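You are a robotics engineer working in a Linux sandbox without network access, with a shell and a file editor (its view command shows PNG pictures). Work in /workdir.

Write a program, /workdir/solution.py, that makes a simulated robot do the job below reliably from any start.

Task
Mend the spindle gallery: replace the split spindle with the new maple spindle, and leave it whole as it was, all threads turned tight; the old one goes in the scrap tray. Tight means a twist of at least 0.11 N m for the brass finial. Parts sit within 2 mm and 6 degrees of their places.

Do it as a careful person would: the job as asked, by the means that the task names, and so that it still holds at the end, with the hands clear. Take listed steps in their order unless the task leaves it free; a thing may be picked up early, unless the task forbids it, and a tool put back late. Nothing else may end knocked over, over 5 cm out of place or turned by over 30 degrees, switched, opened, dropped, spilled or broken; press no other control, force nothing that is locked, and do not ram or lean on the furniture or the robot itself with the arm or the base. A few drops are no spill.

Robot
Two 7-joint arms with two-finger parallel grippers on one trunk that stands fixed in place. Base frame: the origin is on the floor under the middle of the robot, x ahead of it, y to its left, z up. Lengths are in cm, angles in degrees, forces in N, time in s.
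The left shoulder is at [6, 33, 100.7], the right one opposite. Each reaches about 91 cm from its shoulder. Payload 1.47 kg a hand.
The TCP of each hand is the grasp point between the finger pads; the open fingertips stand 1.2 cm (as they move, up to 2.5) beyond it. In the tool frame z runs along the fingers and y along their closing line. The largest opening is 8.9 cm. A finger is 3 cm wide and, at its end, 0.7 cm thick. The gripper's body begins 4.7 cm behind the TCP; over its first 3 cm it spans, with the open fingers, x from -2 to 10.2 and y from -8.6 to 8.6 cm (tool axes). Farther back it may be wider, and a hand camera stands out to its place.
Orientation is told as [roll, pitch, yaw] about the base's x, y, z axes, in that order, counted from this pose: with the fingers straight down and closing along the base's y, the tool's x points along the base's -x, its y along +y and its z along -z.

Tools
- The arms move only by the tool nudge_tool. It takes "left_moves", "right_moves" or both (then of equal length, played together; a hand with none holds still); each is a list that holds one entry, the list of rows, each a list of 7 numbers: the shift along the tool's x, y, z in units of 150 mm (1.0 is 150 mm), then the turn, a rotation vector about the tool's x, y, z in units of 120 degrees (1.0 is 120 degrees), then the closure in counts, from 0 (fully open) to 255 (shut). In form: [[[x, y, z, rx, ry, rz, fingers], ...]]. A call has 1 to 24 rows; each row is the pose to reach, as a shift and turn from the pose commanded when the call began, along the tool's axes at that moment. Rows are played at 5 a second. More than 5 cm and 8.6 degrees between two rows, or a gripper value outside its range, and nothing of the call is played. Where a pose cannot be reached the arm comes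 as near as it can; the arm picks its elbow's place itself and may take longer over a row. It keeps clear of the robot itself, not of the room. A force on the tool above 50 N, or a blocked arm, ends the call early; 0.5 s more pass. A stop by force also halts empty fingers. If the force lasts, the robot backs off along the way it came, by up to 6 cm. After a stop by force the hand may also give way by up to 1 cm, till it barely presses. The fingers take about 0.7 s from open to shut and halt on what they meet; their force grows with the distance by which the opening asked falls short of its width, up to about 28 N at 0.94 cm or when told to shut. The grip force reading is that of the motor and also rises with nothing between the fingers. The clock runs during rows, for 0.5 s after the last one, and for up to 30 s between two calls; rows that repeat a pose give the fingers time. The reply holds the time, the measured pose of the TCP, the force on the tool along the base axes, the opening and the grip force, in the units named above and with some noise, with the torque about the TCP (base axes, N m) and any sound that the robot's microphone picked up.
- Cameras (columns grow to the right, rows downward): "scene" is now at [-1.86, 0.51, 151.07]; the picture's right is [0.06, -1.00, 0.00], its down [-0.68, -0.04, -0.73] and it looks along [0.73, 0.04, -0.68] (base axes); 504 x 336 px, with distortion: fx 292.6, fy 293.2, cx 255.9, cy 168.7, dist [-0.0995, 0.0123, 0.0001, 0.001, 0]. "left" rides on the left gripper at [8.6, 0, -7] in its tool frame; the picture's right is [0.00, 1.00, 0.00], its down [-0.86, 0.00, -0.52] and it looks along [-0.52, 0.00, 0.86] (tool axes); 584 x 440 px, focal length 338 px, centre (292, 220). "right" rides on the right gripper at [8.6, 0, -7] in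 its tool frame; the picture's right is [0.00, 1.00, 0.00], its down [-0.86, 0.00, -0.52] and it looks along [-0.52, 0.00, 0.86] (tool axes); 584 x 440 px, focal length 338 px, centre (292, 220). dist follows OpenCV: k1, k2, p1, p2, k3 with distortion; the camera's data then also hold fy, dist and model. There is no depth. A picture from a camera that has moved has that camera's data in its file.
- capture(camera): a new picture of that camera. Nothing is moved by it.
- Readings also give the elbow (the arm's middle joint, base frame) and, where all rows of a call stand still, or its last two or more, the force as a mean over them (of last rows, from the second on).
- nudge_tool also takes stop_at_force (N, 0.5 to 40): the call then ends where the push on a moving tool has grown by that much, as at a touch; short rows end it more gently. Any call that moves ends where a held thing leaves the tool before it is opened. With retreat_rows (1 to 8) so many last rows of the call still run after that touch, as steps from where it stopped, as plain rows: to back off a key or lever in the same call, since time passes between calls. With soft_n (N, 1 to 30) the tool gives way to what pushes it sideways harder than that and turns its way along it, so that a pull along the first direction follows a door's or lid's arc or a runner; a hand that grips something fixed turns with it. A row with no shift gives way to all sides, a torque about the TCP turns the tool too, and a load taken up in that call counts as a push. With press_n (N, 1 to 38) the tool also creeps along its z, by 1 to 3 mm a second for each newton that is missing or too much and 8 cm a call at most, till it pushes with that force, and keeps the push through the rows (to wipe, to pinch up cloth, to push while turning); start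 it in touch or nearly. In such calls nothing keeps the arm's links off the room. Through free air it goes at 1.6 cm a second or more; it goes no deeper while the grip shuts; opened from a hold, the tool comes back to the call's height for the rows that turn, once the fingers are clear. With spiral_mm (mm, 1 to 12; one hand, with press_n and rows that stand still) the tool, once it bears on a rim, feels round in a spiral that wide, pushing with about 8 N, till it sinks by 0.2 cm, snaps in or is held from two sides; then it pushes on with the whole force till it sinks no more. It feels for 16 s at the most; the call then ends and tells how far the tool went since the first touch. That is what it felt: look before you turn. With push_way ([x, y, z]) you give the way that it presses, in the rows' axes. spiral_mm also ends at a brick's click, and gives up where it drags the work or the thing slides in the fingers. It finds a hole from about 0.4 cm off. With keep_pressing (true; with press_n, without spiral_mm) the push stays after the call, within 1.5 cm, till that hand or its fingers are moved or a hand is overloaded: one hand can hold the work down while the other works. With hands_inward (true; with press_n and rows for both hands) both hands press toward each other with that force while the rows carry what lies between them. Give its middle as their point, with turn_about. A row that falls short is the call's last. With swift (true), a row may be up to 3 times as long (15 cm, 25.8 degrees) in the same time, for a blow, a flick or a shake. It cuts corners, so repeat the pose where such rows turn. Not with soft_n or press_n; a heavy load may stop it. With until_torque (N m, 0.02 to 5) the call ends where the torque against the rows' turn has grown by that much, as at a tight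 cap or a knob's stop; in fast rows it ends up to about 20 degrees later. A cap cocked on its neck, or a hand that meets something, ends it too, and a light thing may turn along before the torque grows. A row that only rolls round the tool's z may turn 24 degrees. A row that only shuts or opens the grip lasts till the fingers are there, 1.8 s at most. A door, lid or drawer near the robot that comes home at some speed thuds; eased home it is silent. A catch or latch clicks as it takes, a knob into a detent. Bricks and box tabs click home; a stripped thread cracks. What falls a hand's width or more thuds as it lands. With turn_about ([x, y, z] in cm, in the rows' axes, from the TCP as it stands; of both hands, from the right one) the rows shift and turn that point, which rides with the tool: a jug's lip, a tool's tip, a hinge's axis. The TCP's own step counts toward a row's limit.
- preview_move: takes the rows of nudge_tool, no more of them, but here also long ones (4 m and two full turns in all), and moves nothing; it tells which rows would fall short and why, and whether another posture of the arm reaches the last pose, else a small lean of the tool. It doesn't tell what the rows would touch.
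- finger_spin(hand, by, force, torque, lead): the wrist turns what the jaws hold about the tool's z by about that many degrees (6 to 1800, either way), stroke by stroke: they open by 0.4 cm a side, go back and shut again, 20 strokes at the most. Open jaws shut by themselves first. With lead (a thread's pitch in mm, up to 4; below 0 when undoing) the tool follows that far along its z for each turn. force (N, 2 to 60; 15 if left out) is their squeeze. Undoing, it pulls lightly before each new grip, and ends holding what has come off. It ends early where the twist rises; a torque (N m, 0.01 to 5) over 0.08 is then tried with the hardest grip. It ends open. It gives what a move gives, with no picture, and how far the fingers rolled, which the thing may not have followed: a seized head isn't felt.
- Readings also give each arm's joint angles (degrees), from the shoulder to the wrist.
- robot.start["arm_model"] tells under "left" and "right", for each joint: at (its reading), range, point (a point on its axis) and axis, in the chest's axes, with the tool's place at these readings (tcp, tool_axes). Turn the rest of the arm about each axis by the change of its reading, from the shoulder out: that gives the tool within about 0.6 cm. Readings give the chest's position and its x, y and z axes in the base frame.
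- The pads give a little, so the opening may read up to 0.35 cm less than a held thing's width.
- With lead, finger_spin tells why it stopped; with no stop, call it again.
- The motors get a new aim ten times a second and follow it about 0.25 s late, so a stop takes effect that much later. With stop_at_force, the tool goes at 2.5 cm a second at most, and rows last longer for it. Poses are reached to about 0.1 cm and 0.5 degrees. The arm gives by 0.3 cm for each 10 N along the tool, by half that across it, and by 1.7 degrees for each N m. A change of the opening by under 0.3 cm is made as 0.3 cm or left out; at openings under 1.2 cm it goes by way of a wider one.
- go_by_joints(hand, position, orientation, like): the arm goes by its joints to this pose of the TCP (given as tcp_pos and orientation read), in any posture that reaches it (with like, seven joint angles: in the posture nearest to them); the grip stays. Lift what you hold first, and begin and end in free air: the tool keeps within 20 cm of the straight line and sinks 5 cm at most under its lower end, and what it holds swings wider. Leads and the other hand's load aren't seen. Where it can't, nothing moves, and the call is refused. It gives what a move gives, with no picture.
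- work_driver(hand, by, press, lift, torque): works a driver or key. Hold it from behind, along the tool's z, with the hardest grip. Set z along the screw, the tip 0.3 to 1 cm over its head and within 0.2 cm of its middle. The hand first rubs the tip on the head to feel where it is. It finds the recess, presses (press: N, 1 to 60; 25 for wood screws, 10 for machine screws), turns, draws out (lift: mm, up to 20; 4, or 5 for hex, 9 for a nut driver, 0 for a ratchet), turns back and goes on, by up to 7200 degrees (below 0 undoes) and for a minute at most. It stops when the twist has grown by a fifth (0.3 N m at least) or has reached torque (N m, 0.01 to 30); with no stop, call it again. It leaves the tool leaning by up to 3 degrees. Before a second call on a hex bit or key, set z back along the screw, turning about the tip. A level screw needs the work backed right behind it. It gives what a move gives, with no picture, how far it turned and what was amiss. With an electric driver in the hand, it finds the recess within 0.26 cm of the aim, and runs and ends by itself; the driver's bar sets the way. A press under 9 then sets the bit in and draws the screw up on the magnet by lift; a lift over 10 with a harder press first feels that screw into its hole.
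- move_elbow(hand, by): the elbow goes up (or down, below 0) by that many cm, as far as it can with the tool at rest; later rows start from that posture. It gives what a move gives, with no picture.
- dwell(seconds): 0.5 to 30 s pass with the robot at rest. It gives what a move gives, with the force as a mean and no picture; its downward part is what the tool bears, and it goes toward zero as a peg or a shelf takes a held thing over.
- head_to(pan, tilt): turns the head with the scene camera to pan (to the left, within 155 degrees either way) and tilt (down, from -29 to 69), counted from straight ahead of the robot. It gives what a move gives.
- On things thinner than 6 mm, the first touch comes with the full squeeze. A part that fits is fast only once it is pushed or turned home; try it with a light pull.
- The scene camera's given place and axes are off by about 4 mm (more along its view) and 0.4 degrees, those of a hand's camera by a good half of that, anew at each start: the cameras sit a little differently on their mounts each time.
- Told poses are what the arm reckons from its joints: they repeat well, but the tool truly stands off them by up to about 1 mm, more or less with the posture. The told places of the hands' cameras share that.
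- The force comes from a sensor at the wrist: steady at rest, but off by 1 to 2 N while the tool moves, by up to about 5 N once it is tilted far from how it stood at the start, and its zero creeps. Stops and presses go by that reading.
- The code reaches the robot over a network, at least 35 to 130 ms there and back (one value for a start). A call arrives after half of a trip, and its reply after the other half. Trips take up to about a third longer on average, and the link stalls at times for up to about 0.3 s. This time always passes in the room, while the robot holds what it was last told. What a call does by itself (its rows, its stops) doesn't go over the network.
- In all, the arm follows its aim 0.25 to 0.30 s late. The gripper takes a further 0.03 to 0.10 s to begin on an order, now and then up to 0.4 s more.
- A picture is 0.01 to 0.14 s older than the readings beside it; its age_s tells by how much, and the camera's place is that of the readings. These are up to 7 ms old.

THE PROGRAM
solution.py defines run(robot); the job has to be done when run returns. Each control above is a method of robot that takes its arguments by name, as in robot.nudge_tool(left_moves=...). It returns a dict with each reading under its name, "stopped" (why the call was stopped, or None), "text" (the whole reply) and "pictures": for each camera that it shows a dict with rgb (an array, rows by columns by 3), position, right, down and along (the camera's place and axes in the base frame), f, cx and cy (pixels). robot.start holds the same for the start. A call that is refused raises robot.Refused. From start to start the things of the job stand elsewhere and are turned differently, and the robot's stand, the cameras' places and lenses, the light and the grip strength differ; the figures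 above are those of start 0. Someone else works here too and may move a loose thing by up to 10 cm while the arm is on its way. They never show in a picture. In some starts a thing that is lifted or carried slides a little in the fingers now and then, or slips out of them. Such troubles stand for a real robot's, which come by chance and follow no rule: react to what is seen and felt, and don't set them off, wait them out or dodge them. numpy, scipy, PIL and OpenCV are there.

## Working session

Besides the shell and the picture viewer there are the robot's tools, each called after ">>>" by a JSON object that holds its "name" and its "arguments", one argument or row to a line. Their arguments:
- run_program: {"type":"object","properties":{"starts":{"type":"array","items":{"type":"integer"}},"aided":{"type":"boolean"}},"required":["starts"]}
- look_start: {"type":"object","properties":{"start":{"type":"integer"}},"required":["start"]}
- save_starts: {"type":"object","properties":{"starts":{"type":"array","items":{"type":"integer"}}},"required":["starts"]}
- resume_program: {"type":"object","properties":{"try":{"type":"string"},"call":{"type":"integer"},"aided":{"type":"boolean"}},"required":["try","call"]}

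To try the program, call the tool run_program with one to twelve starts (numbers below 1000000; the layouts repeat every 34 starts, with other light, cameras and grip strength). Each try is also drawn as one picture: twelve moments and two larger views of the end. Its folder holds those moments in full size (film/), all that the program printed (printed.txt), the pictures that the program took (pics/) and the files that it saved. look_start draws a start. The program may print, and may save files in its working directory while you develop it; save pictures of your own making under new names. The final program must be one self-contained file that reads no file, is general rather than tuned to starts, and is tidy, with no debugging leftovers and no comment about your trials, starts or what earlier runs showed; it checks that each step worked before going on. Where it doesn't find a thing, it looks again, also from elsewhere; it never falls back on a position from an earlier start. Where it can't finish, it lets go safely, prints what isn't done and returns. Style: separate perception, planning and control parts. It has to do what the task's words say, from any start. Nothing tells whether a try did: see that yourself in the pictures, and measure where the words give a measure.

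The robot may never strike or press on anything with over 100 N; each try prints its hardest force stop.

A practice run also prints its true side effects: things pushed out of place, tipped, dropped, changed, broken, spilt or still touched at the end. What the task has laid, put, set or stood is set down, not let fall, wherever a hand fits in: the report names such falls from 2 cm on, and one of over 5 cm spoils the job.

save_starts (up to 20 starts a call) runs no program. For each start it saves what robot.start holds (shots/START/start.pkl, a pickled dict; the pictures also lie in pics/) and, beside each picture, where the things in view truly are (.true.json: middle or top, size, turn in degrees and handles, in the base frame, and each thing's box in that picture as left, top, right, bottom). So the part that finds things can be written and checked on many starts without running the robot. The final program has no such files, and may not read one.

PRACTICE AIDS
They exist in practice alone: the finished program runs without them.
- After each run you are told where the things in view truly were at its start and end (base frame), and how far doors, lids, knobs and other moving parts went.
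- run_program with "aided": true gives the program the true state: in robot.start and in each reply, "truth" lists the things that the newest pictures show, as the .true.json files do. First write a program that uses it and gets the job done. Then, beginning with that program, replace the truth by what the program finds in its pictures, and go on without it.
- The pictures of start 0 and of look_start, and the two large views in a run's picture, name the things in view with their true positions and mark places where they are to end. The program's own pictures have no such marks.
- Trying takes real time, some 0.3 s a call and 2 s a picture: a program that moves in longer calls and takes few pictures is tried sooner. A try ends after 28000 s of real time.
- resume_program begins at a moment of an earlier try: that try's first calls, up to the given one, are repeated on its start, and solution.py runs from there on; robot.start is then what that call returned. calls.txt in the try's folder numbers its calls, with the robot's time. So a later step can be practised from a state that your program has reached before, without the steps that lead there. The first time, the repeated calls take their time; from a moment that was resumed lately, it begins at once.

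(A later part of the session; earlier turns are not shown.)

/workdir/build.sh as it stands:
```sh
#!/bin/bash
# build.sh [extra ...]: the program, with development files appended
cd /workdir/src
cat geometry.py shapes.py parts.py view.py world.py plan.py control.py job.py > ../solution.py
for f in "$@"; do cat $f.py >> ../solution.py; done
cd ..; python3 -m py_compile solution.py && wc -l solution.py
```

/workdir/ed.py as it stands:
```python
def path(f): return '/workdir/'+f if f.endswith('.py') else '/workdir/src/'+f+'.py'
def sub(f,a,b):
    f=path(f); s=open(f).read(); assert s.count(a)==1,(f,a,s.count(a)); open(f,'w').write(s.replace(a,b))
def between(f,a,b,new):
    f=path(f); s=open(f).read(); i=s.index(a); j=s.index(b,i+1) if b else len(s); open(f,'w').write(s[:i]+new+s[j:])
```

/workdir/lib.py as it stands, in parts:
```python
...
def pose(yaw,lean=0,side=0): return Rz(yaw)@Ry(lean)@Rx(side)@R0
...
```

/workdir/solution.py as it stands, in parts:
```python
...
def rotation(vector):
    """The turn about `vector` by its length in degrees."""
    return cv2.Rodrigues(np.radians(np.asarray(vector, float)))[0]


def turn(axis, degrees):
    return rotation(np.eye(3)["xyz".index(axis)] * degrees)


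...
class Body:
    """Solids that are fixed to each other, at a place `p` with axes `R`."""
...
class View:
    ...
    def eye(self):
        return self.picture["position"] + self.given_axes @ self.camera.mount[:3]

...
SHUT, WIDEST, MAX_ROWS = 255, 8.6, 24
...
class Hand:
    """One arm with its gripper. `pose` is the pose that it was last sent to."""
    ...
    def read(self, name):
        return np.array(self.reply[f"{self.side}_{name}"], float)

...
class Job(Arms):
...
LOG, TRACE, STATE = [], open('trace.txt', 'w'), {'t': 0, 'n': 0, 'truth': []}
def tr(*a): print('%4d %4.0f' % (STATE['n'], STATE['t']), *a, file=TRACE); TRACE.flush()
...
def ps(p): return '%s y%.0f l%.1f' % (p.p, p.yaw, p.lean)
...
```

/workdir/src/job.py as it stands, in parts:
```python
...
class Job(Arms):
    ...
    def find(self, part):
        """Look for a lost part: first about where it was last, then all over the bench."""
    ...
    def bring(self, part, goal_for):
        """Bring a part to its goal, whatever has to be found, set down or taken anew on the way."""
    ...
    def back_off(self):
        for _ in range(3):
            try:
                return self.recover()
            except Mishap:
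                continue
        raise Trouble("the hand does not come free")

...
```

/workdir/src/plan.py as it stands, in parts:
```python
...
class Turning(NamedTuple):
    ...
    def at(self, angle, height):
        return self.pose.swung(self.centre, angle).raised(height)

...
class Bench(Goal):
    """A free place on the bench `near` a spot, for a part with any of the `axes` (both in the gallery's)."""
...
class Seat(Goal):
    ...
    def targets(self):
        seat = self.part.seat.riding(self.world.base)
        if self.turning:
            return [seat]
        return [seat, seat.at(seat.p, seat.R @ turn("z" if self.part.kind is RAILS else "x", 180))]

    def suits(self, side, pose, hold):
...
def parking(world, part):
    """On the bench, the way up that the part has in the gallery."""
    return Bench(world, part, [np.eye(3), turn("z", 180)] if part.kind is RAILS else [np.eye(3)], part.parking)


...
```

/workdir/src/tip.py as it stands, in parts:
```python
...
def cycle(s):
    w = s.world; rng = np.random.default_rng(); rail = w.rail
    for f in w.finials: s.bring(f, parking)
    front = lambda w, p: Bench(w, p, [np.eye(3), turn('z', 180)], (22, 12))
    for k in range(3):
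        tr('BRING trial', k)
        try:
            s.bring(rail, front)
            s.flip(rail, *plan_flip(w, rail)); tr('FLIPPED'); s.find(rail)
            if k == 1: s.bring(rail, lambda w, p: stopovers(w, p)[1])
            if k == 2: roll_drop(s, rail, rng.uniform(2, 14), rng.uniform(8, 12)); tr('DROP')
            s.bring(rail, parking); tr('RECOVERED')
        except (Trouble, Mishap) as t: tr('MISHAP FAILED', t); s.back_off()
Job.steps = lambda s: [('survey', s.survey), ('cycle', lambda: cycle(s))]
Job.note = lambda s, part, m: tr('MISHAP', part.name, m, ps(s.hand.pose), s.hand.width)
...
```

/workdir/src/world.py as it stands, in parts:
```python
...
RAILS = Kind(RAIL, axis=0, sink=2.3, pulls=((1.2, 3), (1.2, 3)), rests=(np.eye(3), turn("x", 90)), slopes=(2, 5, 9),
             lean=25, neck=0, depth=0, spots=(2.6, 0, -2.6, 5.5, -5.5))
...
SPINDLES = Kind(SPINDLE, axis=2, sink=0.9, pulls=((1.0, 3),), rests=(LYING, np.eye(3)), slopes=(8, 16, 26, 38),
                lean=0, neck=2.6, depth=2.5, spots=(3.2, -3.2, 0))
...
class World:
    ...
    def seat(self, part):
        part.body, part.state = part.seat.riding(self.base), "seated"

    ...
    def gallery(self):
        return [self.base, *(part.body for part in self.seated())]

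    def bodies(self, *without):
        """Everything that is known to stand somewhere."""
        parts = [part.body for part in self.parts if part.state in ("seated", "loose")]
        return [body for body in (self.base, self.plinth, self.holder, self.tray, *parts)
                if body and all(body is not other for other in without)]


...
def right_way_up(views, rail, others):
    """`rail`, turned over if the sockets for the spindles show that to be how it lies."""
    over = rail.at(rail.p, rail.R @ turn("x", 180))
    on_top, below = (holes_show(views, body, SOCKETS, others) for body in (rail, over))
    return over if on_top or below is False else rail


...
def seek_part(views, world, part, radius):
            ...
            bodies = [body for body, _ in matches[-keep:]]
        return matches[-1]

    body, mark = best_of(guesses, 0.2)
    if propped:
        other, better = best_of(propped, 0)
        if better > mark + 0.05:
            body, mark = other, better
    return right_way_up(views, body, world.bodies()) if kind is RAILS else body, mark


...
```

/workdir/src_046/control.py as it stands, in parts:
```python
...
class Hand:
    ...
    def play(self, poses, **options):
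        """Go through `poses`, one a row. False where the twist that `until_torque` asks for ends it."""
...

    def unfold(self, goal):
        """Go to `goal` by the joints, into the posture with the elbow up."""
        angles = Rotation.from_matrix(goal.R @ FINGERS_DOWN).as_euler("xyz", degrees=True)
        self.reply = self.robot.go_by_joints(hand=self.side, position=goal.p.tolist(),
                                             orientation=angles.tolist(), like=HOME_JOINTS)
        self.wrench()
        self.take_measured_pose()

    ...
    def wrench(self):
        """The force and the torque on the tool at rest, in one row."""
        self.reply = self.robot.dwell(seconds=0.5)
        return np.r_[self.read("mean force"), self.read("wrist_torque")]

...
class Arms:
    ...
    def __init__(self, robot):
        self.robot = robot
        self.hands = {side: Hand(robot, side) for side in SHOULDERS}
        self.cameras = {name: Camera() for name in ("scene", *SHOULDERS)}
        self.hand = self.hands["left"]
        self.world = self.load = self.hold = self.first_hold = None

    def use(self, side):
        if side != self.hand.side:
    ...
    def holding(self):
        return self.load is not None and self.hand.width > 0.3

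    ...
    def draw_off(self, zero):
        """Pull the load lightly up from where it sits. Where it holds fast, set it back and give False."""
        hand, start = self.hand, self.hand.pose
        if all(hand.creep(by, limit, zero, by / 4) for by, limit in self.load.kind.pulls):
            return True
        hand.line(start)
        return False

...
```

```bash
cd /workdir; cat > /tmp/e.py <<'E'
from ed import *
sub('src/control.py','''    def unfold(self, goal):''','''    def straighten(self):
        """Take out a sideways tilt that a stop has left the tool with."""
        tilt = Rotation.from_matrix(self.pose.R @ self.origin.R.T).as_rotvec(degrees=True)
        if np.linalg.norm(tilt) > 1:
            between = [Body([], self.pose.p, rotation(tilt * k / 12) @ self.origin.R) for k in range(1, 12)]
            self.play([*between, self.pose])

    def unfold(self, goal):''')
sub('src/control.py','''        hand = self.hand
        zero = hand.wrench()
        if self.holding() and self.draw_off(zero):''','''        hand = self.hand
        hand.straighten()
        zero = hand.wrench()
        if self.holding() and self.draw_off(zero):''')
E
PYTHONPATH=.:$PYTHONPATH python3 /tmp/e.py; ./build.sh; awk 'length>120' solution.py; python3 -m pyflakes solution.py 2>/dev/null; ls runs/051_start238
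```

```text
1948 solution.py
calls.txt
film
film.png
log.pkl
pics
printed.txt
solution.py
trace.txt
```

>>> {"name": "run_program", "arguments": {
  "starts": [300,301,302,303,304,305,306,307,308,309,310,311]
}}

```text
start 300: the program ran to its end; ended at 1091 s after 791 calls; force stops 0; side effects: none; picture: runs/052_start300/film.png
truly, at the start (base frame, cm): maple spindle middle [60.0, 9.5, 86.1], turned -90.0 degrees; new maple spindle middle [57.0, 24.5, 85.1], turned -90.0 degrees; maple spindle middle [60.0, 1.0, 86.1], turned -90.0 degrees; maple spindle middle [60.0, -3.3, 86.1], turned -90.0 degrees; maple spindle middle [60.0, -7.5, 86.1], turned -90.0 degrees; gallery rail middle [60.0, 1.0, 90.3], turned -90.0 degrees; brass finial middle [60.0, 13.8, 92.7], turned -90.0 degrees; brass finial middle [60.0, -11.8, 92.7], turned -90.0 degrees; split spindle middle [60.0, 5.2, 86.1], turned -90.0 degrees; scrap tray top [57.0, -23.5, 80.4], turned -90.0 degrees; gallery base middle [60.0, 1.0, 86.3], turned -90.0 degrees; scrap tray middle [57.0, -23.5, 81.2], turned -90.0 degrees; lid middle [75.5, -25.5, 99.3], turned -110.0 degrees
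truly, at the end (base frame, cm): maple spindle middle [59.9, 9.4, 86.1], turned -90.0 degrees; new maple spindle middle [59.9, 5.2, 86.1], turned -91.0 degrees; maple spindle middle [59.9, 0.9, 86.1], turned -91.0 degrees; maple spindle middle [59.9, -3.4, 86.1], turned -90.0 degrees; maple spindle middle [59.9, -7.6, 86.1], turned -90.0 degrees; gallery rail middle [60.0, 0.9, 90.3], turned -90.0 degrees; brass finial middle [59.9, 13.7, 92.7], turned -117.0 degrees; brass finial middle [59.9, -11.9, 92.7], turned -118.0 degrees; split spindle middle [57.1, -23.4, 81.1], turned -90.0 degrees; scrap tray top [57.0, -23.5, 80.4], turned -90.0 degrees; scrap tray middle [57.0, -23.5, 81.2], turned -90.0 degrees; lid middle [75.5, -25.5, 99.3], turned -110.0 degrees; honey dye bottle middle [75.5, -25.5, 89.9], turned -110.0 degrees; dyed maple slat middle [76.0, 55.5, 82.8], turned -90.0 degrees
The gallery is mended, its finials are tight and the split spindle lies in the tray.

start 301: the program ran to its end; ended at 1195 s after 861 calls; force stops 0; side effects: none; picture: runs/052_start301/film.png
truly, at the start (base frame, cm): maple spindle middle [65.0, 14.5, 86.1], turned -90.0 degrees; new maple spindle middle [62.0, 29.5, 85.1], turned -90.0 degrees; maple spindle middle [65.0, 6.0, 86.1], turned -90.0 degrees; maple spindle middle [65.0, 1.7, 86.1], turned -90.0 degrees; maple spindle middle [65.0, -2.5, 86.1], turned -90.0 degrees; gallery rail middle [65.0, 6.0, 90.3], turned -90.0 degrees; brass finial middle [65.0, 18.8, 92.7], turned -90.0 degrees; brass finial middle [65.0, -6.8, 92.7], turned -90.0 degrees; split spindle middle [65.0, 10.2, 86.1], turned -90.0 degrees; scrap tray top [62.0, -18.5, 80.4], turned -90.0 degrees; scrap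 tray middle [62.0, -18.5, 81.2], turned -90.0 degrees; end rail middle [60.5, 88.5, 87.4], turned 90.0 degrees
truly, at the end (base frame, cm): maple spindle middle [65.1, 14.4, 86.1], turned -90.0 degrees; new maple spindle middle [65.1, 10.2, 86.1], turned -91.0 degrees; maple spindle middle [65.0, 5.9, 86.1], turned -90.0 degrees; maple spindle middle [65.0, 1.7, 86.1], turned -90.0 degrees; maple spindle middle [65.0, -2.6, 86.1], turned -90.0 degrees; gallery rail middle [65.1, 5.9, 90.3], turned -90.0 degrees; brass finial middle [65.1, 18.7, 92.7], turned -120.0 degrees; brass finial middle [65.0, -6.9, 92.7], turned -120.0 degrees; split spindle middle [62.1, -18.4, 81.1], turned -91.0 degrees; scrap tray top [62.0, -18.5, 80.4], turned -90.0 degrees; scrap tray middle [62.0, -18.5, 81.2], turned -90.0 degrees
With the rail: the rail is not where it was. Trying again.
The gallery is mended, its finials are tight and the split spindle lies in the tray.

start 302: the program ran to its end; ended at 1063 s after 783 calls; force stops 0; side effects: none; picture: runs/052_start302/film.png
truly, at the start (base frame, cm): maple spindle middle [60.0, 14.5, 86.1], turned -90.0 degrees; new maple spindle middle [57.0, 29.5, 85.1], turned -90.0 degrees; maple spindle middle [60.0, 6.0, 86.1], turned -90.0 degrees; maple spindle middle [60.0, 1.7, 86.1], turned -90.0 degrees; maple spindle middle [60.0, -2.5, 86.1], turned -90.0 degrees; gallery rail middle [60.0, 6.0, 90.3], turned -90.0 degrees; brass finial middle [60.0, 18.8, 92.7], turned -90.0 degrees; brass finial middle [60.0, -6.8, 92.7], turned -90.0 degrees; split spindle middle [60.0, 10.2, 86.1], turned -90.0 degrees; scrap tray top [57.0, -18.5, 80.4], turned -90.0 degrees; scrap tray middle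 [57.0, -18.5, 81.2], turned -90.0 degrees; gallery base middle [60.0, 6.0, 86.3], turned -90.0 degrees; sanding block middle [73.5, 16.0, 81.5], turned -82.0 degrees
truly, at the end (base frame, cm): maple spindle middle [60.1, 14.4, 86.1], turned -90.0 degrees; new maple spindle middle [60.1, 10.2, 86.1], turned -90.0 degrees; maple spindle middle [60.1, 5.9, 86.1], turned -90.0 degrees; maple spindle middle [60.1, 1.7, 86.1], turned -90.0 degrees; maple spindle middle [60.1, -2.6, 86.1], turned -90.0 degrees; gallery rail middle [60.1, 5.9, 90.3], turned -90.0 degrees; brass finial middle [60.1, 18.7, 92.7], turned -117.0 degrees; brass finial middle [60.0, -6.9, 92.7], turned -116.0 degrees; split spindle middle [57.2, -18.3, 81.1], turned -90.0 degrees; scrap tray top [57.0, -18.5, 80.4], turned -90.0 degrees; scrap tray middle [57.0, -18.5, 81.2], turned -90.0 degrees; lid middle [75.5, -20.5, 99.3], turned -110.0 degrees
The gallery is mended, its finials are tight and the split spindle lies in the tray.

start 303: the program ran to its end; ended at 1119 s after 815 calls; force stops 0; side effects: none; picture: runs/052_start303/film.png
truly, at the start (base frame, cm): maple spindle middle [60.0, 9.5, 86.1], turned -90.0 degrees; new maple spindle middle [57.0, 24.5, 85.1], turned -90.0 degrees; maple spindle middle [60.0, 1.0, 86.1], turned -90.0 degrees; maple spindle middle [60.0, -3.3, 86.1], turned -90.0 degrees; maple spindle middle [60.0, -7.5, 86.1], turned -90.0 degrees; gallery rail middle [60.0, 1.0, 90.3], turned -90.0 degrees; brass finial middle [60.0, 13.8, 92.7], turned -90.0 degrees; brass finial middle [60.0, -11.8, 92.7], turned -90.0 degrees; split spindle middle [60.0, 5.2, 86.1], turned -90.0 degrees; scrap tray top [57.0, -23.5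, 80.4], turned -90.0 degrees; gallery base middle [60.0, 1.0, 86.3], turned -90.0 degrees; scrap tray middle [57.0, -23.5, 81.2], turned -90.0 degrees; lid middle [75.5, -25.5, 99.3], turned -110.0 degrees
truly, at the end (base frame, cm): maple spindle middle [60.0, 9.5, 86.1], turned -90.0 degrees; new maple spindle middle [60.0, 5.3, 86.1], turned -90.0 degrees; maple spindle middle [60.0, 1.1, 86.1], turned -90.0 degrees; maple spindle middle [59.9, -3.2, 86.1], turned -90.0 degrees; maple spindle middle [59.9, -7.4, 86.1], turned -90.0 degrees; gallery rail middle [59.9, 1.1, 90.3], turned -90.0 degrees; brass finial middle [60.1, 13.9, 92.7], turned -120.0 degrees; brass finial middle [59.9, -11.7, 92.7], turned -121.0 degrees; split spindle middle [57.3, -24.7, 81.0], turned -88.0 degrees; scrap tray top [57.0, -23.5, 80.4], turned -90.0 degrees; scrap tray middle [57.0, -23.5, 81.2], turned -90.0 degrees; lid middle [75.5, -25.5, 99.3], turned -110.0 degrees; honey dye bottle middle [75.5, -25.5, 89.9], turned -110.0 degrees; dyed maple slat middle [76.0, 55.5, 82.8], turned -90.0 degrees
With the rail: stopped in row 5 (left hand): the held thing left the tool. Trying again.
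The gallery is mended, its finials are tight and the split spindle lies in the tray.

start 304: the program ran to its end; ended at 1083 s after 781 calls; force stops 0; side effects: none; picture: runs/052_start304/film.png
truly, at the start (base frame, cm): maple spindle middle [65.0, 14.5, 86.1], turned -90.0 degrees; new maple spindle middle [62.0, 29.5, 85.1], turned -90.0 degrees; maple spindle middle [65.0, 6.0, 86.1], turned -90.0 degrees; maple spindle middle [65.0, 1.7, 86.1], turned -90.0 degrees; maple spindle middle [65.0, -2.5, 86.1], turned -90.0 degrees; gallery rail middle [65.0, 6.0, 90.3], turned -90.0 degrees; brass finial middle [65.0, 18.8, 92.7], turned -90.0 degrees; brass finial middle [65.0, -6.8, 92.7], turned -90.0 degrees; split spindle middle [65.0, 10.2, 86.1], turned -90.0 degrees; scrap tray top [62.0, -18.5, 80.4], turned -90.0 degrees; gallery base middle [65.0, 6.0, 86.3], turned -90.0 degrees; sanding block middle [78.5, 16.0, 81.5], turned -82.0 degrees; scrap tray middle [62.0, -18.5, 81.2], turned -90.0 degrees
truly, at the end (base frame, cm): maple spindle middle [65.0, 14.4, 86.1], turned -90.0 degrees; new maple spindle middle [65.0, 10.1, 86.1], turned -90.0 degrees; maple spindle middle [65.0, 5.9, 86.1], turned -90.0 degrees; maple spindle middle [65.0, 1.6, 86.1], turned -90.0 degrees; maple spindle middle [65.0, -2.6, 86.1], turned -90.0 degrees; gallery rail middle [65.0, 5.9, 90.3], turned -90.0 degrees; brass finial middle [65.0, 18.7, 92.7], turned -120.0 degrees; brass finial middle [65.0, -6.9, 92.7], turned -122.0 degrees; split spindle middle [62.0, -18.6, 81.1], turned 90.0 degrees; scrap tray top [62.0, -18.5, 80.4], turned -90.0 degrees; scrap tray middle [62.0, -18.5, 81.2], turned -90.0 degrees
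The gallery is mended, its finials are tight and the split spindle lies in the tray.

start 305: the program ran to its end; ended at 1093 s after 776 calls; force stops 0; side effects: none; picture: runs/052_start305/film.png
truly, at the start (base frame, cm): maple spindle middle [65.0, 14.5, 86.1], turned -90.0 degrees; new maple spindle middle [62.0, 29.5, 85.1], turned -90.0 degrees; maple spindle middle [65.0, 6.0, 86.1], turned -90.0 degrees; maple spindle middle [65.0, 1.8, 86.1], turned -90.0 degrees; maple spindle middle [65.0, -2.5, 86.1], turned -90.0 degrees; gallery rail middle [65.0, 6.0, 90.3], turned -90.0 degrees; brass finial middle [65.0, 18.8, 92.7], turned -90.0 degrees; brass finial middle [65.0, -6.8, 92.7], turned -90.0 degrees; split spindle middle [65.0, 10.3, 86.1], turned -90.0 degrees; scrap tray top [62.0, -18.5, 80.4], turned -90.0 degrees; scrap tray middle [62.0, -18.5, 81.2], turned -90.0 degrees; gallery base middle [65.0, 6.0, 86.3], turned -90.0 degrees
truly, at the end (base frame, cm): maple spindle middle [65.1, 14.4, 86.1], turned -90.0 degrees; new maple spindle middle [65.0, 10.2, 86.1], turned -90.0 degrees; maple spindle middle [65.0, 5.9, 86.1], turned -90.0 degrees; maple spindle middle [65.0, 1.7, 86.1], turned -90.0 degrees; maple spindle middle [65.0, -2.6, 86.1], turned -90.0 degrees; gallery rail middle [65.1, 6.0, 90.3], turned -90.0 degrees; brass finial middle [65.1, 18.7, 92.7], turned 100.0 degrees; brass finial middle [64.9, -6.9, 92.7], turned -118.0 degrees; split spindle middle [62.0, -18.6, 81.1], turned -92.0 degrees; scrap tray top [62.0, -18.5, 80.4], turned -90.0 degrees; scrap tray middle [62.0, -18.5, 81.2], turned -90.0 degrees
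The gallery is mended, its finials are tight and the split spindle lies in the tray.

start 306: the program ran to its end; ended at 1330 s after 895 calls; force stops 0; side effects: none; picture: runs/052_start306/film.png
truly, at the start (base frame, cm): maple spindle middle [70.0, 19.5, 86.1], turned -90.0 degrees; new maple spindle middle [67.0, 34.5, 85.1], turned -90.0 degrees; maple spindle middle [70.0, 11.0, 86.1], turned -90.0 degrees; maple spindle middle [70.0, 6.7, 86.1], turned -90.0 degrees; maple spindle middle [70.0, 2.5, 86.1], turned -90.0 degrees; gallery rail middle [70.0, 11.0, 90.3], turned -90.0 degrees; brass finial middle [70.0, 23.8, 92.7], turned -90.0 degrees; brass finial middle [70.0, -1.8, 92.7], turned -90.0 degrees; split spindle middle [70.0, 15.2, 86.1], turned -90.0 degrees; scrap tray top [67.0, -13.5, 80.4], turned -90.0 degrees; scrap tray middle [67.0, -13.5, 81.2], turned -90.0 degrees; gallery base middle [70.0, 11.0, 86.3], turned -90.0 degrees
truly, at the end (base frame, cm): maple spindle middle [69.9, 19.6, 86.1], turned -89.0 degrees; new maple spindle middle [69.9, 15.3, 86.1], turned -90.0 degrees; maple spindle middle [69.9, 11.1, 86.1], turned -90.0 degrees; maple spindle middle [69.9, 6.8, 86.1], turned -90.0 degrees; maple spindle middle [69.9, 2.6, 86.1], turned -91.0 degrees; gallery rail middle [69.8, 11.1, 90.3], turned -90.0 degrees; brass finial middle [69.9, 23.9, 92.7], turned -118.0 degrees; brass finial middle [69.9, -1.7, 92.7], turned -43.0 degrees; split spindle middle [67.2, -13.7, 81.1], turned 90.0 degrees; scrap tray top [67.0, -13.5, 80.4], turned -90.0 degrees
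The gallery is mended, its finials are tight and the split spindle lies in the tray.

start 307: the program ran to its end; ended at 1129 s after 812 calls; force stops 0; side effects: none; picture: runs/052_start307/film.png
truly, at the start (base frame, cm): maple spindle middle [65.0, 4.5, 86.1], turned -90.0 degrees; new maple spindle middle [62.0, 19.5, 85.1], turned -90.0 degrees; maple spindle middle [65.0, -4.0, 86.1], turned -90.0 degrees; maple spindle middle [65.0, -8.3, 86.1], turned -90.0 degrees; maple spindle middle [65.0, -12.5, 86.1], turned -90.0 degrees; gallery rail middle [65.0, -4.0, 90.3], turned -90.0 degrees; brass finial middle [65.0, 8.8, 92.7], turned -90.0 degrees; brass finial middle [65.0, -16.8, 92.7], turned -90.0 degrees; split spindle middle [65.0, 0.2, 86.1], turned -90.0 degrees; scrap tray top [62.0, -28.5, 80.4], turned -90.0 degrees; gallery base middle [65.0, -4.0, 86.3], turned -90.0 degrees
truly, at the end (base frame, cm): maple spindle middle [65.1, 4.5, 86.1], turned -91.0 degrees; new maple spindle middle [65.1, 0.2, 86.1], turned -90.0 degrees; maple spindle middle [65.0, -4.0, 86.1], turned -90.0 degrees; maple spindle middle [65.0, -8.3, 86.1], turned -90.0 degrees; maple spindle middle [65.0, -12.5, 86.1], turned -90.0 degrees; gallery rail middle [65.1, -4.0, 90.3], turned -90.0 degrees; brass finial middle [65.1, 8.8, 92.7], turned -118.0 degrees; brass finial middle [64.9, -16.8, 92.7], turned -119.0 degrees; split spindle middle [62.2, -28.6, 81.1], turned -89.0 degrees; scrap tray top [62.0, -28.5, 80.4], turned -90.0 degrees; scrap tray middle [62.0, -28.5, 81.2], turned -90.0 degrees; lid middle [80.5, -30.5, 99.3], turned -110.0 degrees; end rail middle [60.5, 78.5, 87.4], turned 90.0 degrees
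The gallery is mended, its finials are tight and the split spindle lies in the tray.

start 308: the program ran to its end; ended at 1394 s after 1026 calls; force stops 0; side effects: none; picture: runs/052_start308/film.png
truly, at the start (base frame, cm): maple spindle middle [55.0, 19.5, 86.1], turned -90.0 degrees; new maple spindle middle [52.0, 34.5, 85.1], turned -90.0 degrees; maple spindle middle [55.0, 11.0, 86.1], turned -90.0 degrees; maple spindle middle [55.0, 6.7, 86.1], turned -90.0 degrees; maple spindle middle [55.0, 2.5, 86.1], turned -90.0 degrees; gallery rail middle [55.0, 11.0, 90.3], turned -90.0 degrees; brass finial middle [55.0, 23.8, 92.7], turned -90.0 degrees; brass finial middle [55.0, -1.8, 92.7], turned -90.0 degrees; split spindle middle [55.0, 15.2, 86.1], turned -90.0 degrees; scrap tray top [52.0, -13.5, 80.4], turned -90.0 degrees; lid middle [70.5, -15.5, 99.3], turned -110.0 degrees; scrap tray middle [52.0, -13.5, 81.2], turned -90.0 degrees; gallery base middle [55.0, 11.0, 86.3], turned -90.0 degrees; honey dye bottle middle [70.5, -15.5, 89.9], turned -110.0 degrees
truly, at the end (base frame, cm): maple spindle middle [55.1, 19.4, 86.1], turned -90.0 degrees; new maple spindle middle [55.1, 15.2, 86.1], turned -135.0 degrees; maple spindle middle [55.1, 10.9, 86.1], turned -90.0 degrees; maple spindle middle [55.1, 6.7, 86.1], turned -90.0 degrees; maple spindle middle [55.0, 2.4, 86.1], turned -90.0 degrees; gallery rail middle [55.1, 11.0, 90.3], turned 90.0 degrees; brass finial middle [55.1, 23.7, 92.7], turned -121.0 degrees; brass finial middle [55.0, -1.9, 92.7], turned 123.0 degrees; split spindle middle [51.9, -15.0, 81.0], turned 88.0 degrees; scrap tray top [52.0, -13.5, 80.4], turned -90.0 degrees; lid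 middle [70.5, -15.5, 99.3], turned -110.0 degrees; scrap tray middle [52.0, -13.5, 81.2], turned -90.0 degrees; dyed maple slat middle [71.0, 65.5, 82.8], turned -90.0 degrees
With the rail: stopped in row 7 (left hand): the held thing left the tool. Trying again.
With the new spindle: stopped in row 7 (left hand): the held thing left the tool. Trying again.
The gallery is mended, its finials are tight and the split spindle lies in the tray.

start 309: the program ran to its end; ended at 1094 s after 802 calls; force stops 0; side effects: none; picture: runs/052_start309/film.png
truly, at the start (base frame, cm): maple spindle middle [65.0, 9.5, 86.1], turned -90.0 degrees; new maple spindle middle [62.0, 24.5, 85.1], turned -90.0 degrees; maple spindle middle [65.0, 1.0, 86.1], turned -90.0 degrees; maple spindle middle [65.0, -3.3, 86.1], turned -90.0 degrees; maple spindle middle [65.0, -7.5, 86.1], turned -90.0 degrees; gallery rail middle [65.0, 1.0, 90.3], turned -90.0 degrees; brass finial middle [65.0, 13.8, 92.7], turned -90.0 degrees; brass finial middle [65.0, -11.8, 92.7], turned -90.0 degrees; split spindle middle [65.0, 5.2, 86.1], turned -90.0 degrees; scrap tray top [62.0, -23.5, 80.4], turned -90.0 degrees; scrap tray middle [62.0, -23.5, 81.2], turned -90.0 degrees
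truly, at the end (base frame, cm): maple spindle middle [65.0, 9.6, 86.1], turned -91.0 degrees; new maple spindle middle [65.0, 5.3, 86.1], turned -90.0 degrees; maple spindle middle [65.0, 1.1, 86.1], turned -90.0 degrees; maple spindle middle [65.0, -3.2, 86.1], turned -90.0 degrees; maple spindle middle [65.0, -7.4, 86.1], turned -90.0 degrees; gallery rail middle [65.0, 1.1, 90.3], turned -90.0 degrees; brass finial middle [65.0, 13.9, 92.7], turned -119.0 degrees; brass finial middle [64.9, -11.7, 92.7], turned -119.0 degrees; split spindle middle [62.2, -23.3, 81.1], turned -92.0 degrees; scrap tray top [62.0, -23.5, 80.4], turned -90.0 degrees; scrap tray middle [62.0, -23.5, 81.2], turned -90.0 degrees; lid middle [80.5, -25.5, 99.3], turned -110.0 degrees
The gallery is mended, its finials are tight and the split spindle lies in the tray.

start 310: the program ran to its end; ended at 1309 s after 856 calls; force stops 0; side effects: none; picture: runs/052_start310/film.png
truly, at the start (base frame, cm): maple spindle middle [65.0, 19.5, 86.1], turned -90.0 degrees; new maple spindle middle [62.0, 34.5, 85.1], turned -90.0 degrees; maple spindle middle [65.0, 11.0, 86.1], turned -90.0 degrees; maple spindle middle [65.0, 6.7, 86.1], turned -90.0 degrees; maple spindle middle [65.0, 2.5, 86.1], turned -90.0 degrees; gallery rail middle [65.0, 11.0, 90.3], turned -90.0 degrees; brass finial middle [65.0, 23.8, 92.7], turned -90.0 degrees; brass finial middle [65.0, -1.8, 92.7], turned -90.0 degrees; split spindle middle [65.0, 15.2, 86.1], turned -90.0 degrees; scrap tray top [62.0, -13.5, 80.4], turned -90.0 degrees; scrap tray middle [62.0, -13.5, 81.2], turned -90.0 degrees
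truly, at the end (base frame, cm): maple spindle middle [65.0, 19.5, 86.1], turned -90.0 degrees; new maple spindle middle [65.0, 15.3, 86.1], turned -90.0 degrees; maple spindle middle [65.0, 11.0, 86.1], turned -91.0 degrees; maple spindle middle [65.0, 6.8, 86.1], turned -90.0 degrees; maple spindle middle [65.0, 2.5, 86.1], turned -90.0 degrees; gallery rail middle [65.0, 11.0, 90.3], turned -90.0 degrees; brass finial middle [65.0, 23.8, 92.7], turned -120.0 degrees; brass finial middle [64.9, -1.8, 92.7], turned -2.0 degrees; split spindle middle [62.1, -13.5, 81.1], turned 90.0 degrees; scrap tray top [62.0, -13.5, 80.4], turned -90.0 degrees
The gallery is mended, its finials are tight and the split spindle lies in the tray.

start 311: the program ran to its end; ended at 1327 s after 915 calls; force stops 0; side effects: none; picture: runs/052_start311/film.png
truly, at the start (base frame, cm): maple spindle middle [70.0, 24.5, 86.1], turned -90.0 degrees; new maple spindle middle [67.0, 39.5, 85.1], turned -90.0 degrees; maple spindle middle [70.0, 16.0, 86.1], turned -90.0 degrees; maple spindle middle [70.0, 11.8, 86.1], turned -90.0 degrees; maple spindle middle [70.0, 7.5, 86.1], turned -90.0 degrees; gallery rail middle [70.0, 16.0, 90.3], turned -90.0 degrees; brass finial middle [70.0, 28.8, 92.7], turned -90.0 degrees; brass finial middle [70.0, 3.2, 92.7], turned -90.0 degrees; split spindle middle [70.0, 20.3, 86.1], turned -90.0 degrees; scrap tray top [67.0, -8.5, 80.4], turned -90.0 degrees; scrap tray middle [67.0, -8.5, 81.2], turned -90.0 degrees
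truly, at the end (base frame, cm): maple spindle middle [69.9, 24.6, 86.1], turned -90.0 degrees; new maple spindle middle [69.9, 20.4, 86.1], turned -90.0 degrees; maple spindle middle [69.9, 16.1, 86.1], turned -90.0 degrees; maple spindle middle [69.9, 11.9, 86.1], turned -90.0 degrees; maple spindle middle [69.9, 7.6, 86.1], turned -90.0 degrees; gallery rail middle [70.0, 16.2, 90.3], turned -90.0 degrees; brass finial middle [69.9, 28.9, 92.7], turned -107.0 degrees; brass finial middle [69.9, 3.3, 92.7], turned -31.0 degrees; split spindle middle [67.5, -9.4, 81.1], turned 93.0 degrees; scrap tray top [67.0, -8.5, 80.4], turned -90.0 degrees
The gallery is mended, its finials are tight and the split spindle lies in the tray.
```

```bash
cd /workdir; cp solution.py banked_052.py; cp -r src src_052; cat > /tmp/e.py <<'E'
from ed import *
sub('src/plan.py','''        if self.turning:
            return [seat]
        return [seat, seat.at(seat.p, seat.R @ turn("z" if self.part.kind is RAILS else "x", 180))]
''','''        return [seat, seat.at(seat.p, seat.R @ turn("x", 180))] if self.part.kind is SPINDLES else [seat]
''')
sub('src/plan.py','''    """On the bench, the way up that the part has in the gallery."""
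    return Bench(world, part, [np.eye(3), turn("z", 180)] if part.kind is RAILS else [np.eye(3)], part.parking)
''','''    """On the bench, the way round that the part has in the gallery."""
    return Bench(world, part, [np.eye(3)], part.parking)
''')
sub('src/world.py','''    return right_way_up(views, body, world.bodies()) if kind is RAILS else body, mark
''','''    if kind is RAILS:       # its ends look alike, so it is taken to have turned as little as may be
        way = 0 if body.R[:, 0] @ part.body.R[:, 0] > 0 else 180
        body = right_way_up(views, body.at(body.p, body.R @ turn("z", way)), world.bodies())
    return body, mark
''')
E
PYTHONPATH=.:$PYTHONPATH python3 /tmp/e.py
cat > src/twist.py <<'E'

# ---- development only: the true angle of a finial at each stroke ----
_sd, _tt, _tplay, ON = Job.screw_down, Job.thread_takes, Hand.play, [None]
def state(s):
    c = [x for x in STATE.get('live', []) if x['name'] == 'brass finial' and 'centre' in x]
    t = c and min(c, key=lambda x: np.linalg.norm(x['centre'] - s.pose.p))
    return t and (t['yaw'], t['centre'], t['tilt'])
def tplay(h, poses, **o):
    y0 = h.pose.yaw; r = _tplay(h, poses, **o)
    if ON[0] and h.closure == SHUT and abs(poses[-1].yaw - y0) > 20:
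        tr('   STROKE %.0f of %.0f' % (h.pose.yaw - y0, poses[-1].yaw - y0), 'z %.2f' % h.pose.p[2], o, r, state(h), h.read('ft_force'), h.read('wrist_torque'), h.width)
    return r
def tt(s, zero):
    ON[0] = True; tr('   STROKE start', s.hand.side, ps(s.hand.pose), state(s.hand)); return _tt(s, zero)
def sd(s, f, t):
    try: _sd(s, f, t)
    finally: ON[0] = False
Job.screw_down, Job.thread_takes, Hand.play = sd, tt, tplay
E
./build.sh log twist
```

```text
2068 solution.py
```

>>> {"name": "run_program", "arguments": {
  "starts": [305,306,310,311],
  "aided": true
}}

```text
start 305: the program ran to its end; ended at 1177 s after 837 calls; force stops 0; side effects: none; picture: runs/053_start305/film.png
truly, at the start (base frame, cm): maple spindle middle [65.0, 14.5, 86.1], turned -90.0 degrees; new maple spindle middle [62.0, 29.5, 85.1], turned -90.0 degrees; maple spindle middle [65.0, 6.0, 86.1], turned -90.0 degrees; maple spindle middle [65.0, 1.8, 86.1], turned -90.0 degrees; maple spindle middle [65.0, -2.5, 86.1], turned -90.0 degrees; gallery rail middle [65.0, 6.0, 90.3], turned -90.0 degrees; brass finial middle [65.0, 18.8, 92.7], turned -90.0 degrees; brass finial middle [65.0, -6.8, 92.7], turned -90.0 degrees; split spindle middle [65.0, 10.3, 86.1], turned -90.0 degrees; scrap tray top [62.0, -18.5, 80.4], turned -90.0 degrees; scrap tray middle [62.0, -18.5, 81.2], turned -90.0 degrees; gallery base middle [65.0, 6.0, 86.3], turned -90.0 degrees
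truly, at the end (base frame, cm): maple spindle middle [65.1, 14.5, 86.1], turned -90.0 degrees; new maple spindle middle [65.1, 10.3, 86.1], turned -90.0 degrees; maple spindle middle [65.1, 6.0, 86.1], turned -90.0 degrees; maple spindle middle [65.1, 1.8, 86.1], turned -90.0 degrees; maple spindle middle [65.1, -2.5, 86.1], turned -89.0 degrees; gallery rail middle [65.1, 6.1, 90.3], turned -90.0 degrees; brass finial middle [65.1, 18.8, 92.7], turned -117.0 degrees; brass finial middle [65.0, -6.8, 92.7], turned 121.0 degrees; split spindle middle [62.2, -18.9, 81.1], turned 90.0 degrees; scrap tray top [62.0, -18.5, 80.4], turned -90.0 degrees; scrap tray middle [62.0, -18.5, 81.2], turned -90.0 degrees
With the rail: stopped in row 12 (left hand): the held thing left the tool. Trying again.
The gallery is mended, its finials are tight and the split spindle lies in the tray.

start 306: the program ran to its end; ended at 1369 s after 912 calls; force stops 0; side effects: none; picture: runs/053_start306/film.png
truly, at the start (base frame, cm): maple spindle middle [70.0, 19.5, 86.1], turned -90.0 degrees; new maple spindle middle [67.0, 34.5, 85.1], turned -90.0 degrees; maple spindle middle [70.0, 11.0, 86.1], turned -90.0 degrees; maple spindle middle [70.0, 6.7, 86.1], turned -90.0 degrees; maple spindle middle [70.0, 2.5, 86.1], turned -90.0 degrees; gallery rail middle [70.0, 11.0, 90.3], turned -90.0 degrees; brass finial middle [70.0, 23.8, 92.7], turned -90.0 degrees; brass finial middle [70.0, -1.8, 92.7], turned -90.0 degrees; split spindle middle [70.0, 15.2, 86.1], turned -90.0 degrees; scrap tray top [67.0, -13.5, 80.4], turned -90.0 degrees; scrap tray middle [67.0, -13.5, 81.2], turned -90.0 degrees; gallery base middle [70.0, 11.0, 86.3],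 turned -90.0 degrees
truly, at the end (base frame, cm): maple spindle middle [70.0, 19.5, 86.1], turned -88.0 degrees; new maple spindle middle [70.0, 15.3, 86.1], turned -90.0 degrees; maple spindle middle [70.0, 11.0, 86.1], turned -90.0 degrees; maple spindle middle [70.0, 6.8, 86.1], turned -90.0 degrees; maple spindle middle [70.0, 2.6, 86.1], turned -90.0 degrees; gallery rail middle [69.9, 11.0, 90.3], turned -90.0 degrees; brass finial middle [70.0, 23.8, 92.7], turned -118.0 degrees; brass finial middle [70.0, -1.8, 92.7], turned -134.0 degrees; split spindle middle [67.1, -13.6, 81.1], turned 90.0 degrees; scrap tray top [67.0, -13.5, 80.4], turned -90.0 degrees
With the right finial: the right finial is not where it was. Trying again.
The gallery is mended, its finials are tight and the split spindle lies in the tray.

start 310: the program ran to its end; ended at 1312 s after 859 calls; force stops 0; side effects: none; picture: runs/053_start310/film.png
truly, at the start (base frame, cm): maple spindle middle [65.0, 19.5, 86.1], turned -90.0 degrees; new maple spindle middle [62.0, 34.5, 85.1], turned -90.0 degrees; maple spindle middle [65.0, 11.0, 86.1], turned -90.0 degrees; maple spindle middle [65.0, 6.7, 86.1], turned -90.0 degrees; maple spindle middle [65.0, 2.5, 86.1], turned -90.0 degrees; gallery rail middle [65.0, 11.0, 90.3], turned -90.0 degrees; brass finial middle [65.0, 23.8, 92.7], turned -90.0 degrees; brass finial middle [65.0, -1.8, 92.7], turned -90.0 degrees; split spindle middle [65.0, 15.2, 86.1], turned -90.0 degrees; scrap tray top [62.0, -13.5, 80.4], turned -90.0 degrees; scrap tray middle [62.0, -13.5, 81.2], turned -90.0 degrees
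truly, at the end (base frame, cm): maple spindle middle [65.1, 19.5, 86.1], turned -90.0 degrees; new maple spindle middle [65.1, 15.3, 86.1], turned -90.0 degrees; maple spindle middle [65.1, 11.0, 86.1], turned -91.0 degrees; maple spindle middle [65.1, 6.8, 86.1], turned -90.0 degrees; maple spindle middle [65.0, 2.5, 86.1], turned -90.0 degrees; gallery rail middle [65.1, 11.1, 90.3], turned -90.0 degrees; brass finial middle [65.0, 23.8, 92.7], turned -120.0 degrees; brass finial middle [65.0, -1.8, 92.7], turned -1.0 degrees; split spindle middle [62.1, -13.9, 81.1], turned 90.0 degrees; scrap tray top [62.0, -13.5, 80.4], turned -90.0 degrees
The gallery is mended, its finials are tight and the split spindle lies in the tray.

start 311: the program ran to its end; ended at 1321 s after 915 calls; force stops 0; side effects: none; picture: runs/053_start311/film.png
truly, at the start (base frame, cm): maple spindle middle [70.0, 24.5, 86.1], turned -90.0 degrees; new maple spindle middle [67.0, 39.5, 85.1], turned -90.0 degrees; maple spindle middle [70.0, 16.0, 86.1], turned -90.0 degrees; maple spindle middle [70.0, 11.8, 86.1], turned -90.0 degrees; maple spindle middle [70.0, 7.5, 86.1], turned -90.0 degrees; gallery rail middle [70.0, 16.0, 90.3], turned -90.0 degrees; brass finial middle [70.0, 28.8, 92.7], turned -90.0 degrees; brass finial middle [70.0, 3.2, 92.7], turned -90.0 degrees; split spindle middle [70.0, 20.3, 86.1], turned -90.0 degrees; scrap tray top [67.0, -8.5, 80.4], turned -90.0 degrees; scrap tray middle [67.0, -8.5, 81.2], turned -90.0 degrees
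truly, at the end (base frame, cm): maple spindle middle [69.9, 24.6, 86.1], turned -90.0 degrees; new maple spindle middle [69.9, 20.3, 86.1], turned -90.0 degrees; maple spindle middle [69.9, 16.1, 86.1], turned -90.0 degrees; maple spindle middle [69.9, 11.9, 86.1], turned -90.0 degrees; maple spindle middle [69.9, 7.6, 86.1], turned -90.0 degrees; gallery rail middle [70.0, 16.1, 90.3], turned -90.0 degrees; brass finial middle [69.9, 28.9, 92.7], turned -106.0 degrees; brass finial middle [69.9, 3.3, 92.7], turned -31.0 degrees; split spindle middle [67.6, -7.5, 81.1], turned -90.0 degrees; scrap tray top [67.0, -8.5, 80.4], turned -90.0 degrees
The gallery is mended, its finials are tight and the split spindle lies in the tray.
```

```bash
cd /workdir; grep STROKE runs/053_start305/trace.txt | cut -c11-190 | head -22; echo; grep STROKE runs/053_start310/trace.txt | cut -c11-190 | awk 'NR<=4 || NR>=17' | head -50
```

```text
   STROKE start left [65.03 18.9  94.3 ] y285 l-1.5 (-89.0, [65.1, 18.8, 93.3], 0)
   STROKE -90 of -90 z 94.27 {} True (-179.0, [65.1, 18.8, 93.3], 0) [-2.3 -1.8  3.1] [ 0.08 -0.04  0.02] 2.2
   STROKE -240 of -240 z 94.27 {} True (-60.0, [65.1, 18.9, 93.3], 0) [-0.8  1.5  0.7] [ 0.03 -0.19  0.01] 2.2
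   STROKE -240 of -240 z 94.21 {} True (60.0, [65.1, 18.8, 93.2], 0) [-1.7 -0.7  0.7] [ 0.07 -0.09  0.02] 2.2
   STROKE -240 of -240 z 94.14 {} True (180.0, [65.1, 18.8, 93.1], 0) [-1.5 -0.1  0.8] [ 0.03 -0.11 -0.01] 2.2
   STROKE -240 of -240 z 94.07 {} True (-60.0, [65.1, 18.8, 93.1], 0) [-1.6  0.   0.8] [ 0.06 -0.11 -0.01] 2.2
   STROKE -240 of -240 z 94.01 {} True (60.0, [65.1, 18.9, 93.0], 0) [-1.9 -0.2  0.6] [ 0.03 -0.08 -0.01] 2.2
   STROKE -240 of -240 z 93.94 {} True (180.0, [65.1, 18.9, 92.9], 0) [-1.3  1.9  2.3] [ 0.01 -0.13 -0.02] 2.2
   STROKE -240 of -240 z 93.87 {'until_torque': 0.07} True (-60.0, [65.1, 18.8, 92.9], 0) [-1.8  1.4  1.9] [ 0.03 -0.08 -0.01] 2.2
   STROKE -240 of -240 z 93.81 {'until_torque': 0.07} True (60.0, [65.1, 18.9, 92.8], 0) [-2.4  0.2  2.9] [ 0.09 -0.09  0.04] 2.2
   STROKE -156 of -240 z 93.74 {'until_torque': 0.07} False (-96.0, [65.1, 18.9, 92.8], 0) [-1.8 -0.1  1. ] [ 0.03 -0.1  -0.06] 2.2
   STROKE -90 of -90 z 93.76 {} True (-115.0, [65.1, 18.9, 92.7], 0) [-1.4 -0.6  0.9] [ 0.02 -0.11  0.16] 2.28
   STROKE -90 of -90 z 93.76 {} True (-116.0, [65.1, 18.9, 92.7], 0) [-1.5 -0.6  0.7] [ 0.01 -0.13  0.2 ] 2.28
   STROKE -90 of -90 z 93.76 {} True (-117.0, [65.1, 18.9, 92.7], 0) [-1.1 -0.8  0.9] [ 0.05 -0.13  0.16] 2.28
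   STROKE -90 of -90 z 93.76 {} True (-118.0, [65.1, 18.8, 92.7], 0) [-1.2 -2.3  0.6] [ 0.01 -0.14  0.19] 2.28
   STROKE -2 of -90 z 93.78 {'until_torque': 0.12} False (-117.0, [65.0, 18.8, 92.7], 0) [-1.7  0.5  1.2] [-0.07 -0.12 -0.19] 2.28
   STROKE start right [64.93 -6.65 94.31] y330 l-1.1 (151.0, [65.1, -6.8, 93.3], 0)
   STROKE -90 of -90 z 94.28 {} True (61.0, [65.1, -6.8, 93.3], 0) [2.1 1.2 2.1] [-0.1   0.17  0.03] 2.28
   STROKE -240 of -240 z 94.27 {} True (-179.0, [65.0, -6.7, 93.3], 0) [ 0.4 -1.8 -0.9] [-0.06  0.15 -0.01] 2.28
   STROKE -240 of -240 z 94.21 {} True (-60.0, [65.1, -6.8, 93.2], 0) [ 1.5  1.3 -1. ] [-0.09  0.16  0.03] 2.28
   STROKE -240 of -240 z 94.14 {} True (60.0, [65.1, -6.8, 93.1], 0) [ 1.2  1.  -0.6] [-0.09  0.2   0.  ] 2.28
   STROKE -240 of -240 z 94.07 {} True (179.0, [65.1, -6.8, 93.1], 0) [ 0.9  0.6 -0.9] [-0.06  0.15 -0.01] 2.28

   STROKE start left [65.07 23.87 94.26] y285 l-1.2 (-90.0, [65.1, 23.8, 93.3], 0)
   STROKE -90 of -90 z 94.23 {} True (-180.0, [65.1, 23.8, 93.3], 0) [ 0.7 -0.4  3.5] [0.03 0.03 0.02] 2.18
   STROKE -240 of -240 z 94.39 {} True (-60.0, [65.1, 23.8, 93.3], 0) [-1.2  2.4  0.3] [-0.01  0.04  0.02] 2.18
   STROKE -240 of -240 z 94.32 {} True (60.0, [65.1, 23.9, 93.2], 0) [-1.  -0.4  0.5] [ 0.    0.03 -0.01] 2.18
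   STROKE start right [64.93 -1.87 94.54] y270 l9.8 (30.0, [65.0, -1.8, 93.3], 0)
   STROKE -90 of -90 z 94.51 {} True (-61.0, [64.9, -1.8, 93.3], 0) [-0.1 -3.8  3.4] [0.07 0.11 0.  ] 2.29
   STROKE -120 of -120 z 94.64 {} True (179.0, [65.0, -1.7, 93.3], 0) [ 1.1 -2.7  0.2] [ 0.16  0.09 -0.02] 2.29
   STROKE -120 of -120 z 94.61 {} True (59.0, [65.0, -1.7, 93.3], 0) [ 0.2 -2.8  0.8] [ 0.03  0.13 -0.04] 2.29
   STROKE -120 of -120 z 94.58 {} True (-61.0, [64.9, -1.7, 93.2], 0) [ 0.2 -2.6  0.5] [ 0.01  0.11 -0.04] 2.29
   STROKE -120 of -120 z 94.54 {} True (179.0, [64.9, -1.7, 93.2], 0) [ 0.  -2.7  0.7] [ 0.05  0.11 -0.02] 2.29
   STROKE -120 of -120 z 94.51 {} True (58.0, [65.0, -1.7, 93.2], 0) [-0.1 -2.7  1.1] [ 0.03  0.16 -0.03] 2.29
   STROKE -120 of -120 z 94.48 {} True (-62.0, [65.0, -1.7, 93.1], 0) [ 0.2 -2.8  0.6] [ 0.04  0.1  -0.05] 2.29
   STROKE -120 of -120 z 94.44 {} True (178.0, [65.0, -1.7, 93.1], 0) [ 1.4 -1.   0.2] [ 0.    0.09 -0.02] 2.29
   STROKE -120 of -120 z 94.41 {} True (57.0, [65.0, -1.7, 93.1], 0) [ 0.  -2.5  0.6] [ 0.02  0.12 -0.04] 2.29
   STROKE -120 of -120 z 94.38 {} True (-62.0, [65.0, -1.7, 93.0], 0) [ 0.5 -0.6  0.5] [ 0.01  0.1  -0.04] 2.29
   STROKE -120 of -120 z 94.34 {} True (178.0, [65.0, -1.7, 93.0], 0) [ 0.  -2.3  0.8] [-0.01  0.09 -0.05] 2.29
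   STROKE -120 of -120 z 94.31 {} True (58.0, [65.0, -1.7, 93.0], 0) [ 0.2 -2.   0.3] [-0.01  0.08 -0.05] 2.29
   STROKE -120 of -120 z 94.28 {} True (-63.0, [65.0, -1.7, 92.9], 0) [0.2 0.  0.3] [ 0.02  0.09 -0.05] 2.29
   STROKE -120 of -120 z 94.24 {} True (178.0, [65.0, -1.7, 92.9], 0) [ 0.3 -0.7  0.5] [-0.02  0.1  -0.06] 2.29
   STROKE -120 of -120 z 94.21 {'until_torque': 0.07} True (58.0, [65.0, -1.7, 92.9], 0) [ 0.6 -0.9  0.1] [-0.05  0.09 -0.02] 2.29
   STROKE -120 of -120 z 94.18 {'until_torque': 0.07} True (-63.0, [65.0, -1.7, 92.8], 0) [-0.3 -1.7  0.4] [ 0.03  0.1  -0.05] 2.29
   STROKE -120 of -120 z 94.14 {'until_torque': 0.07} True (177.0, [65.0, -1.7, 92.8], 0) [ 0.  -2.3  0.3] [ 0.04  0.09 -0.04] 2.29
   STROKE -120 of -120 z 94.11 {'until_torque': 0.07} True (57.0, [65.0, -1.7, 92.8], 0) [ 0.5 -0.5  0.2] [-0.03  0.13 -0.05] 2.29
   STROKE -30 of -120 z 93.91 {'until_torque': 0.07} False (26.0, [65.0, -1.7, 92.7], 0) [ 0.2 -0.2  0.3] [-0.03  0.1  -0.03] 2.29
   STROKE -90 of -90 z 94.10 {} True (1.0, [64.9, -1.7, 92.7], 0) [ 0.4 -0.3  0.2] [0.04 0.11 0.2 ] 2.18
   STROKE -90 of -90 z 94.10 {} True (0.0, [64.9, -1.7, 92.7], 0) [ 0.4 -0.2  0.1] [0.   0.08 0.2 ] 2.18
   STROKE -90 of -90 z 94.10 {} True (-1.0, [64.9, -1.8, 92.7], 0) [0.4 0.6 0.4] [0.08 0.05 0.16] 2.18
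   STROKE -90 of -90 z 94.10 {} True (-2.0, [64.9, -1.8, 92.7], 0) [-0.6 -2.3  0.3] [0.   0.08 0.13] 2.26
   STROKE -1 of -90 z 94.14 {'until_torque': 0.12} False (-1.0, [65.0, -1.8, 92.7], 0) [ 0.6 -0.1  0.3] [ 0.08  0.09 -0.19] 2.18
```

```bash
cd /workdir; cat > /tmp/e.py <<'E'
from ed import *
between('src/tip.py',"    for k in range(3):","Job.steps",'''    class Turned(Bench):
        def reached(g): return False
    for k in range(3):
        tr('BRING trial', k)
        try:
            s.bring(rail, lambda w, p: Turned(w, p, [turn('z', 180)], ((15, 12), (0, 12), (40, 12))[k])); s.find(rail)
            if k == 2: s.bring(rail, Seat)
            else: s.bring(rail, parking)
            tr('RECOVERED'); s.find(rail) if k < 2 else None
        except (Trouble, Mishap) as t: tr('MISHAP FAILED', t); s.back_off()
''')
E
PYTHONPATH=.:$PYTHONPATH python3 /tmp/e.py; ./build.sh log tip
```

```text
2100 solution.py
```

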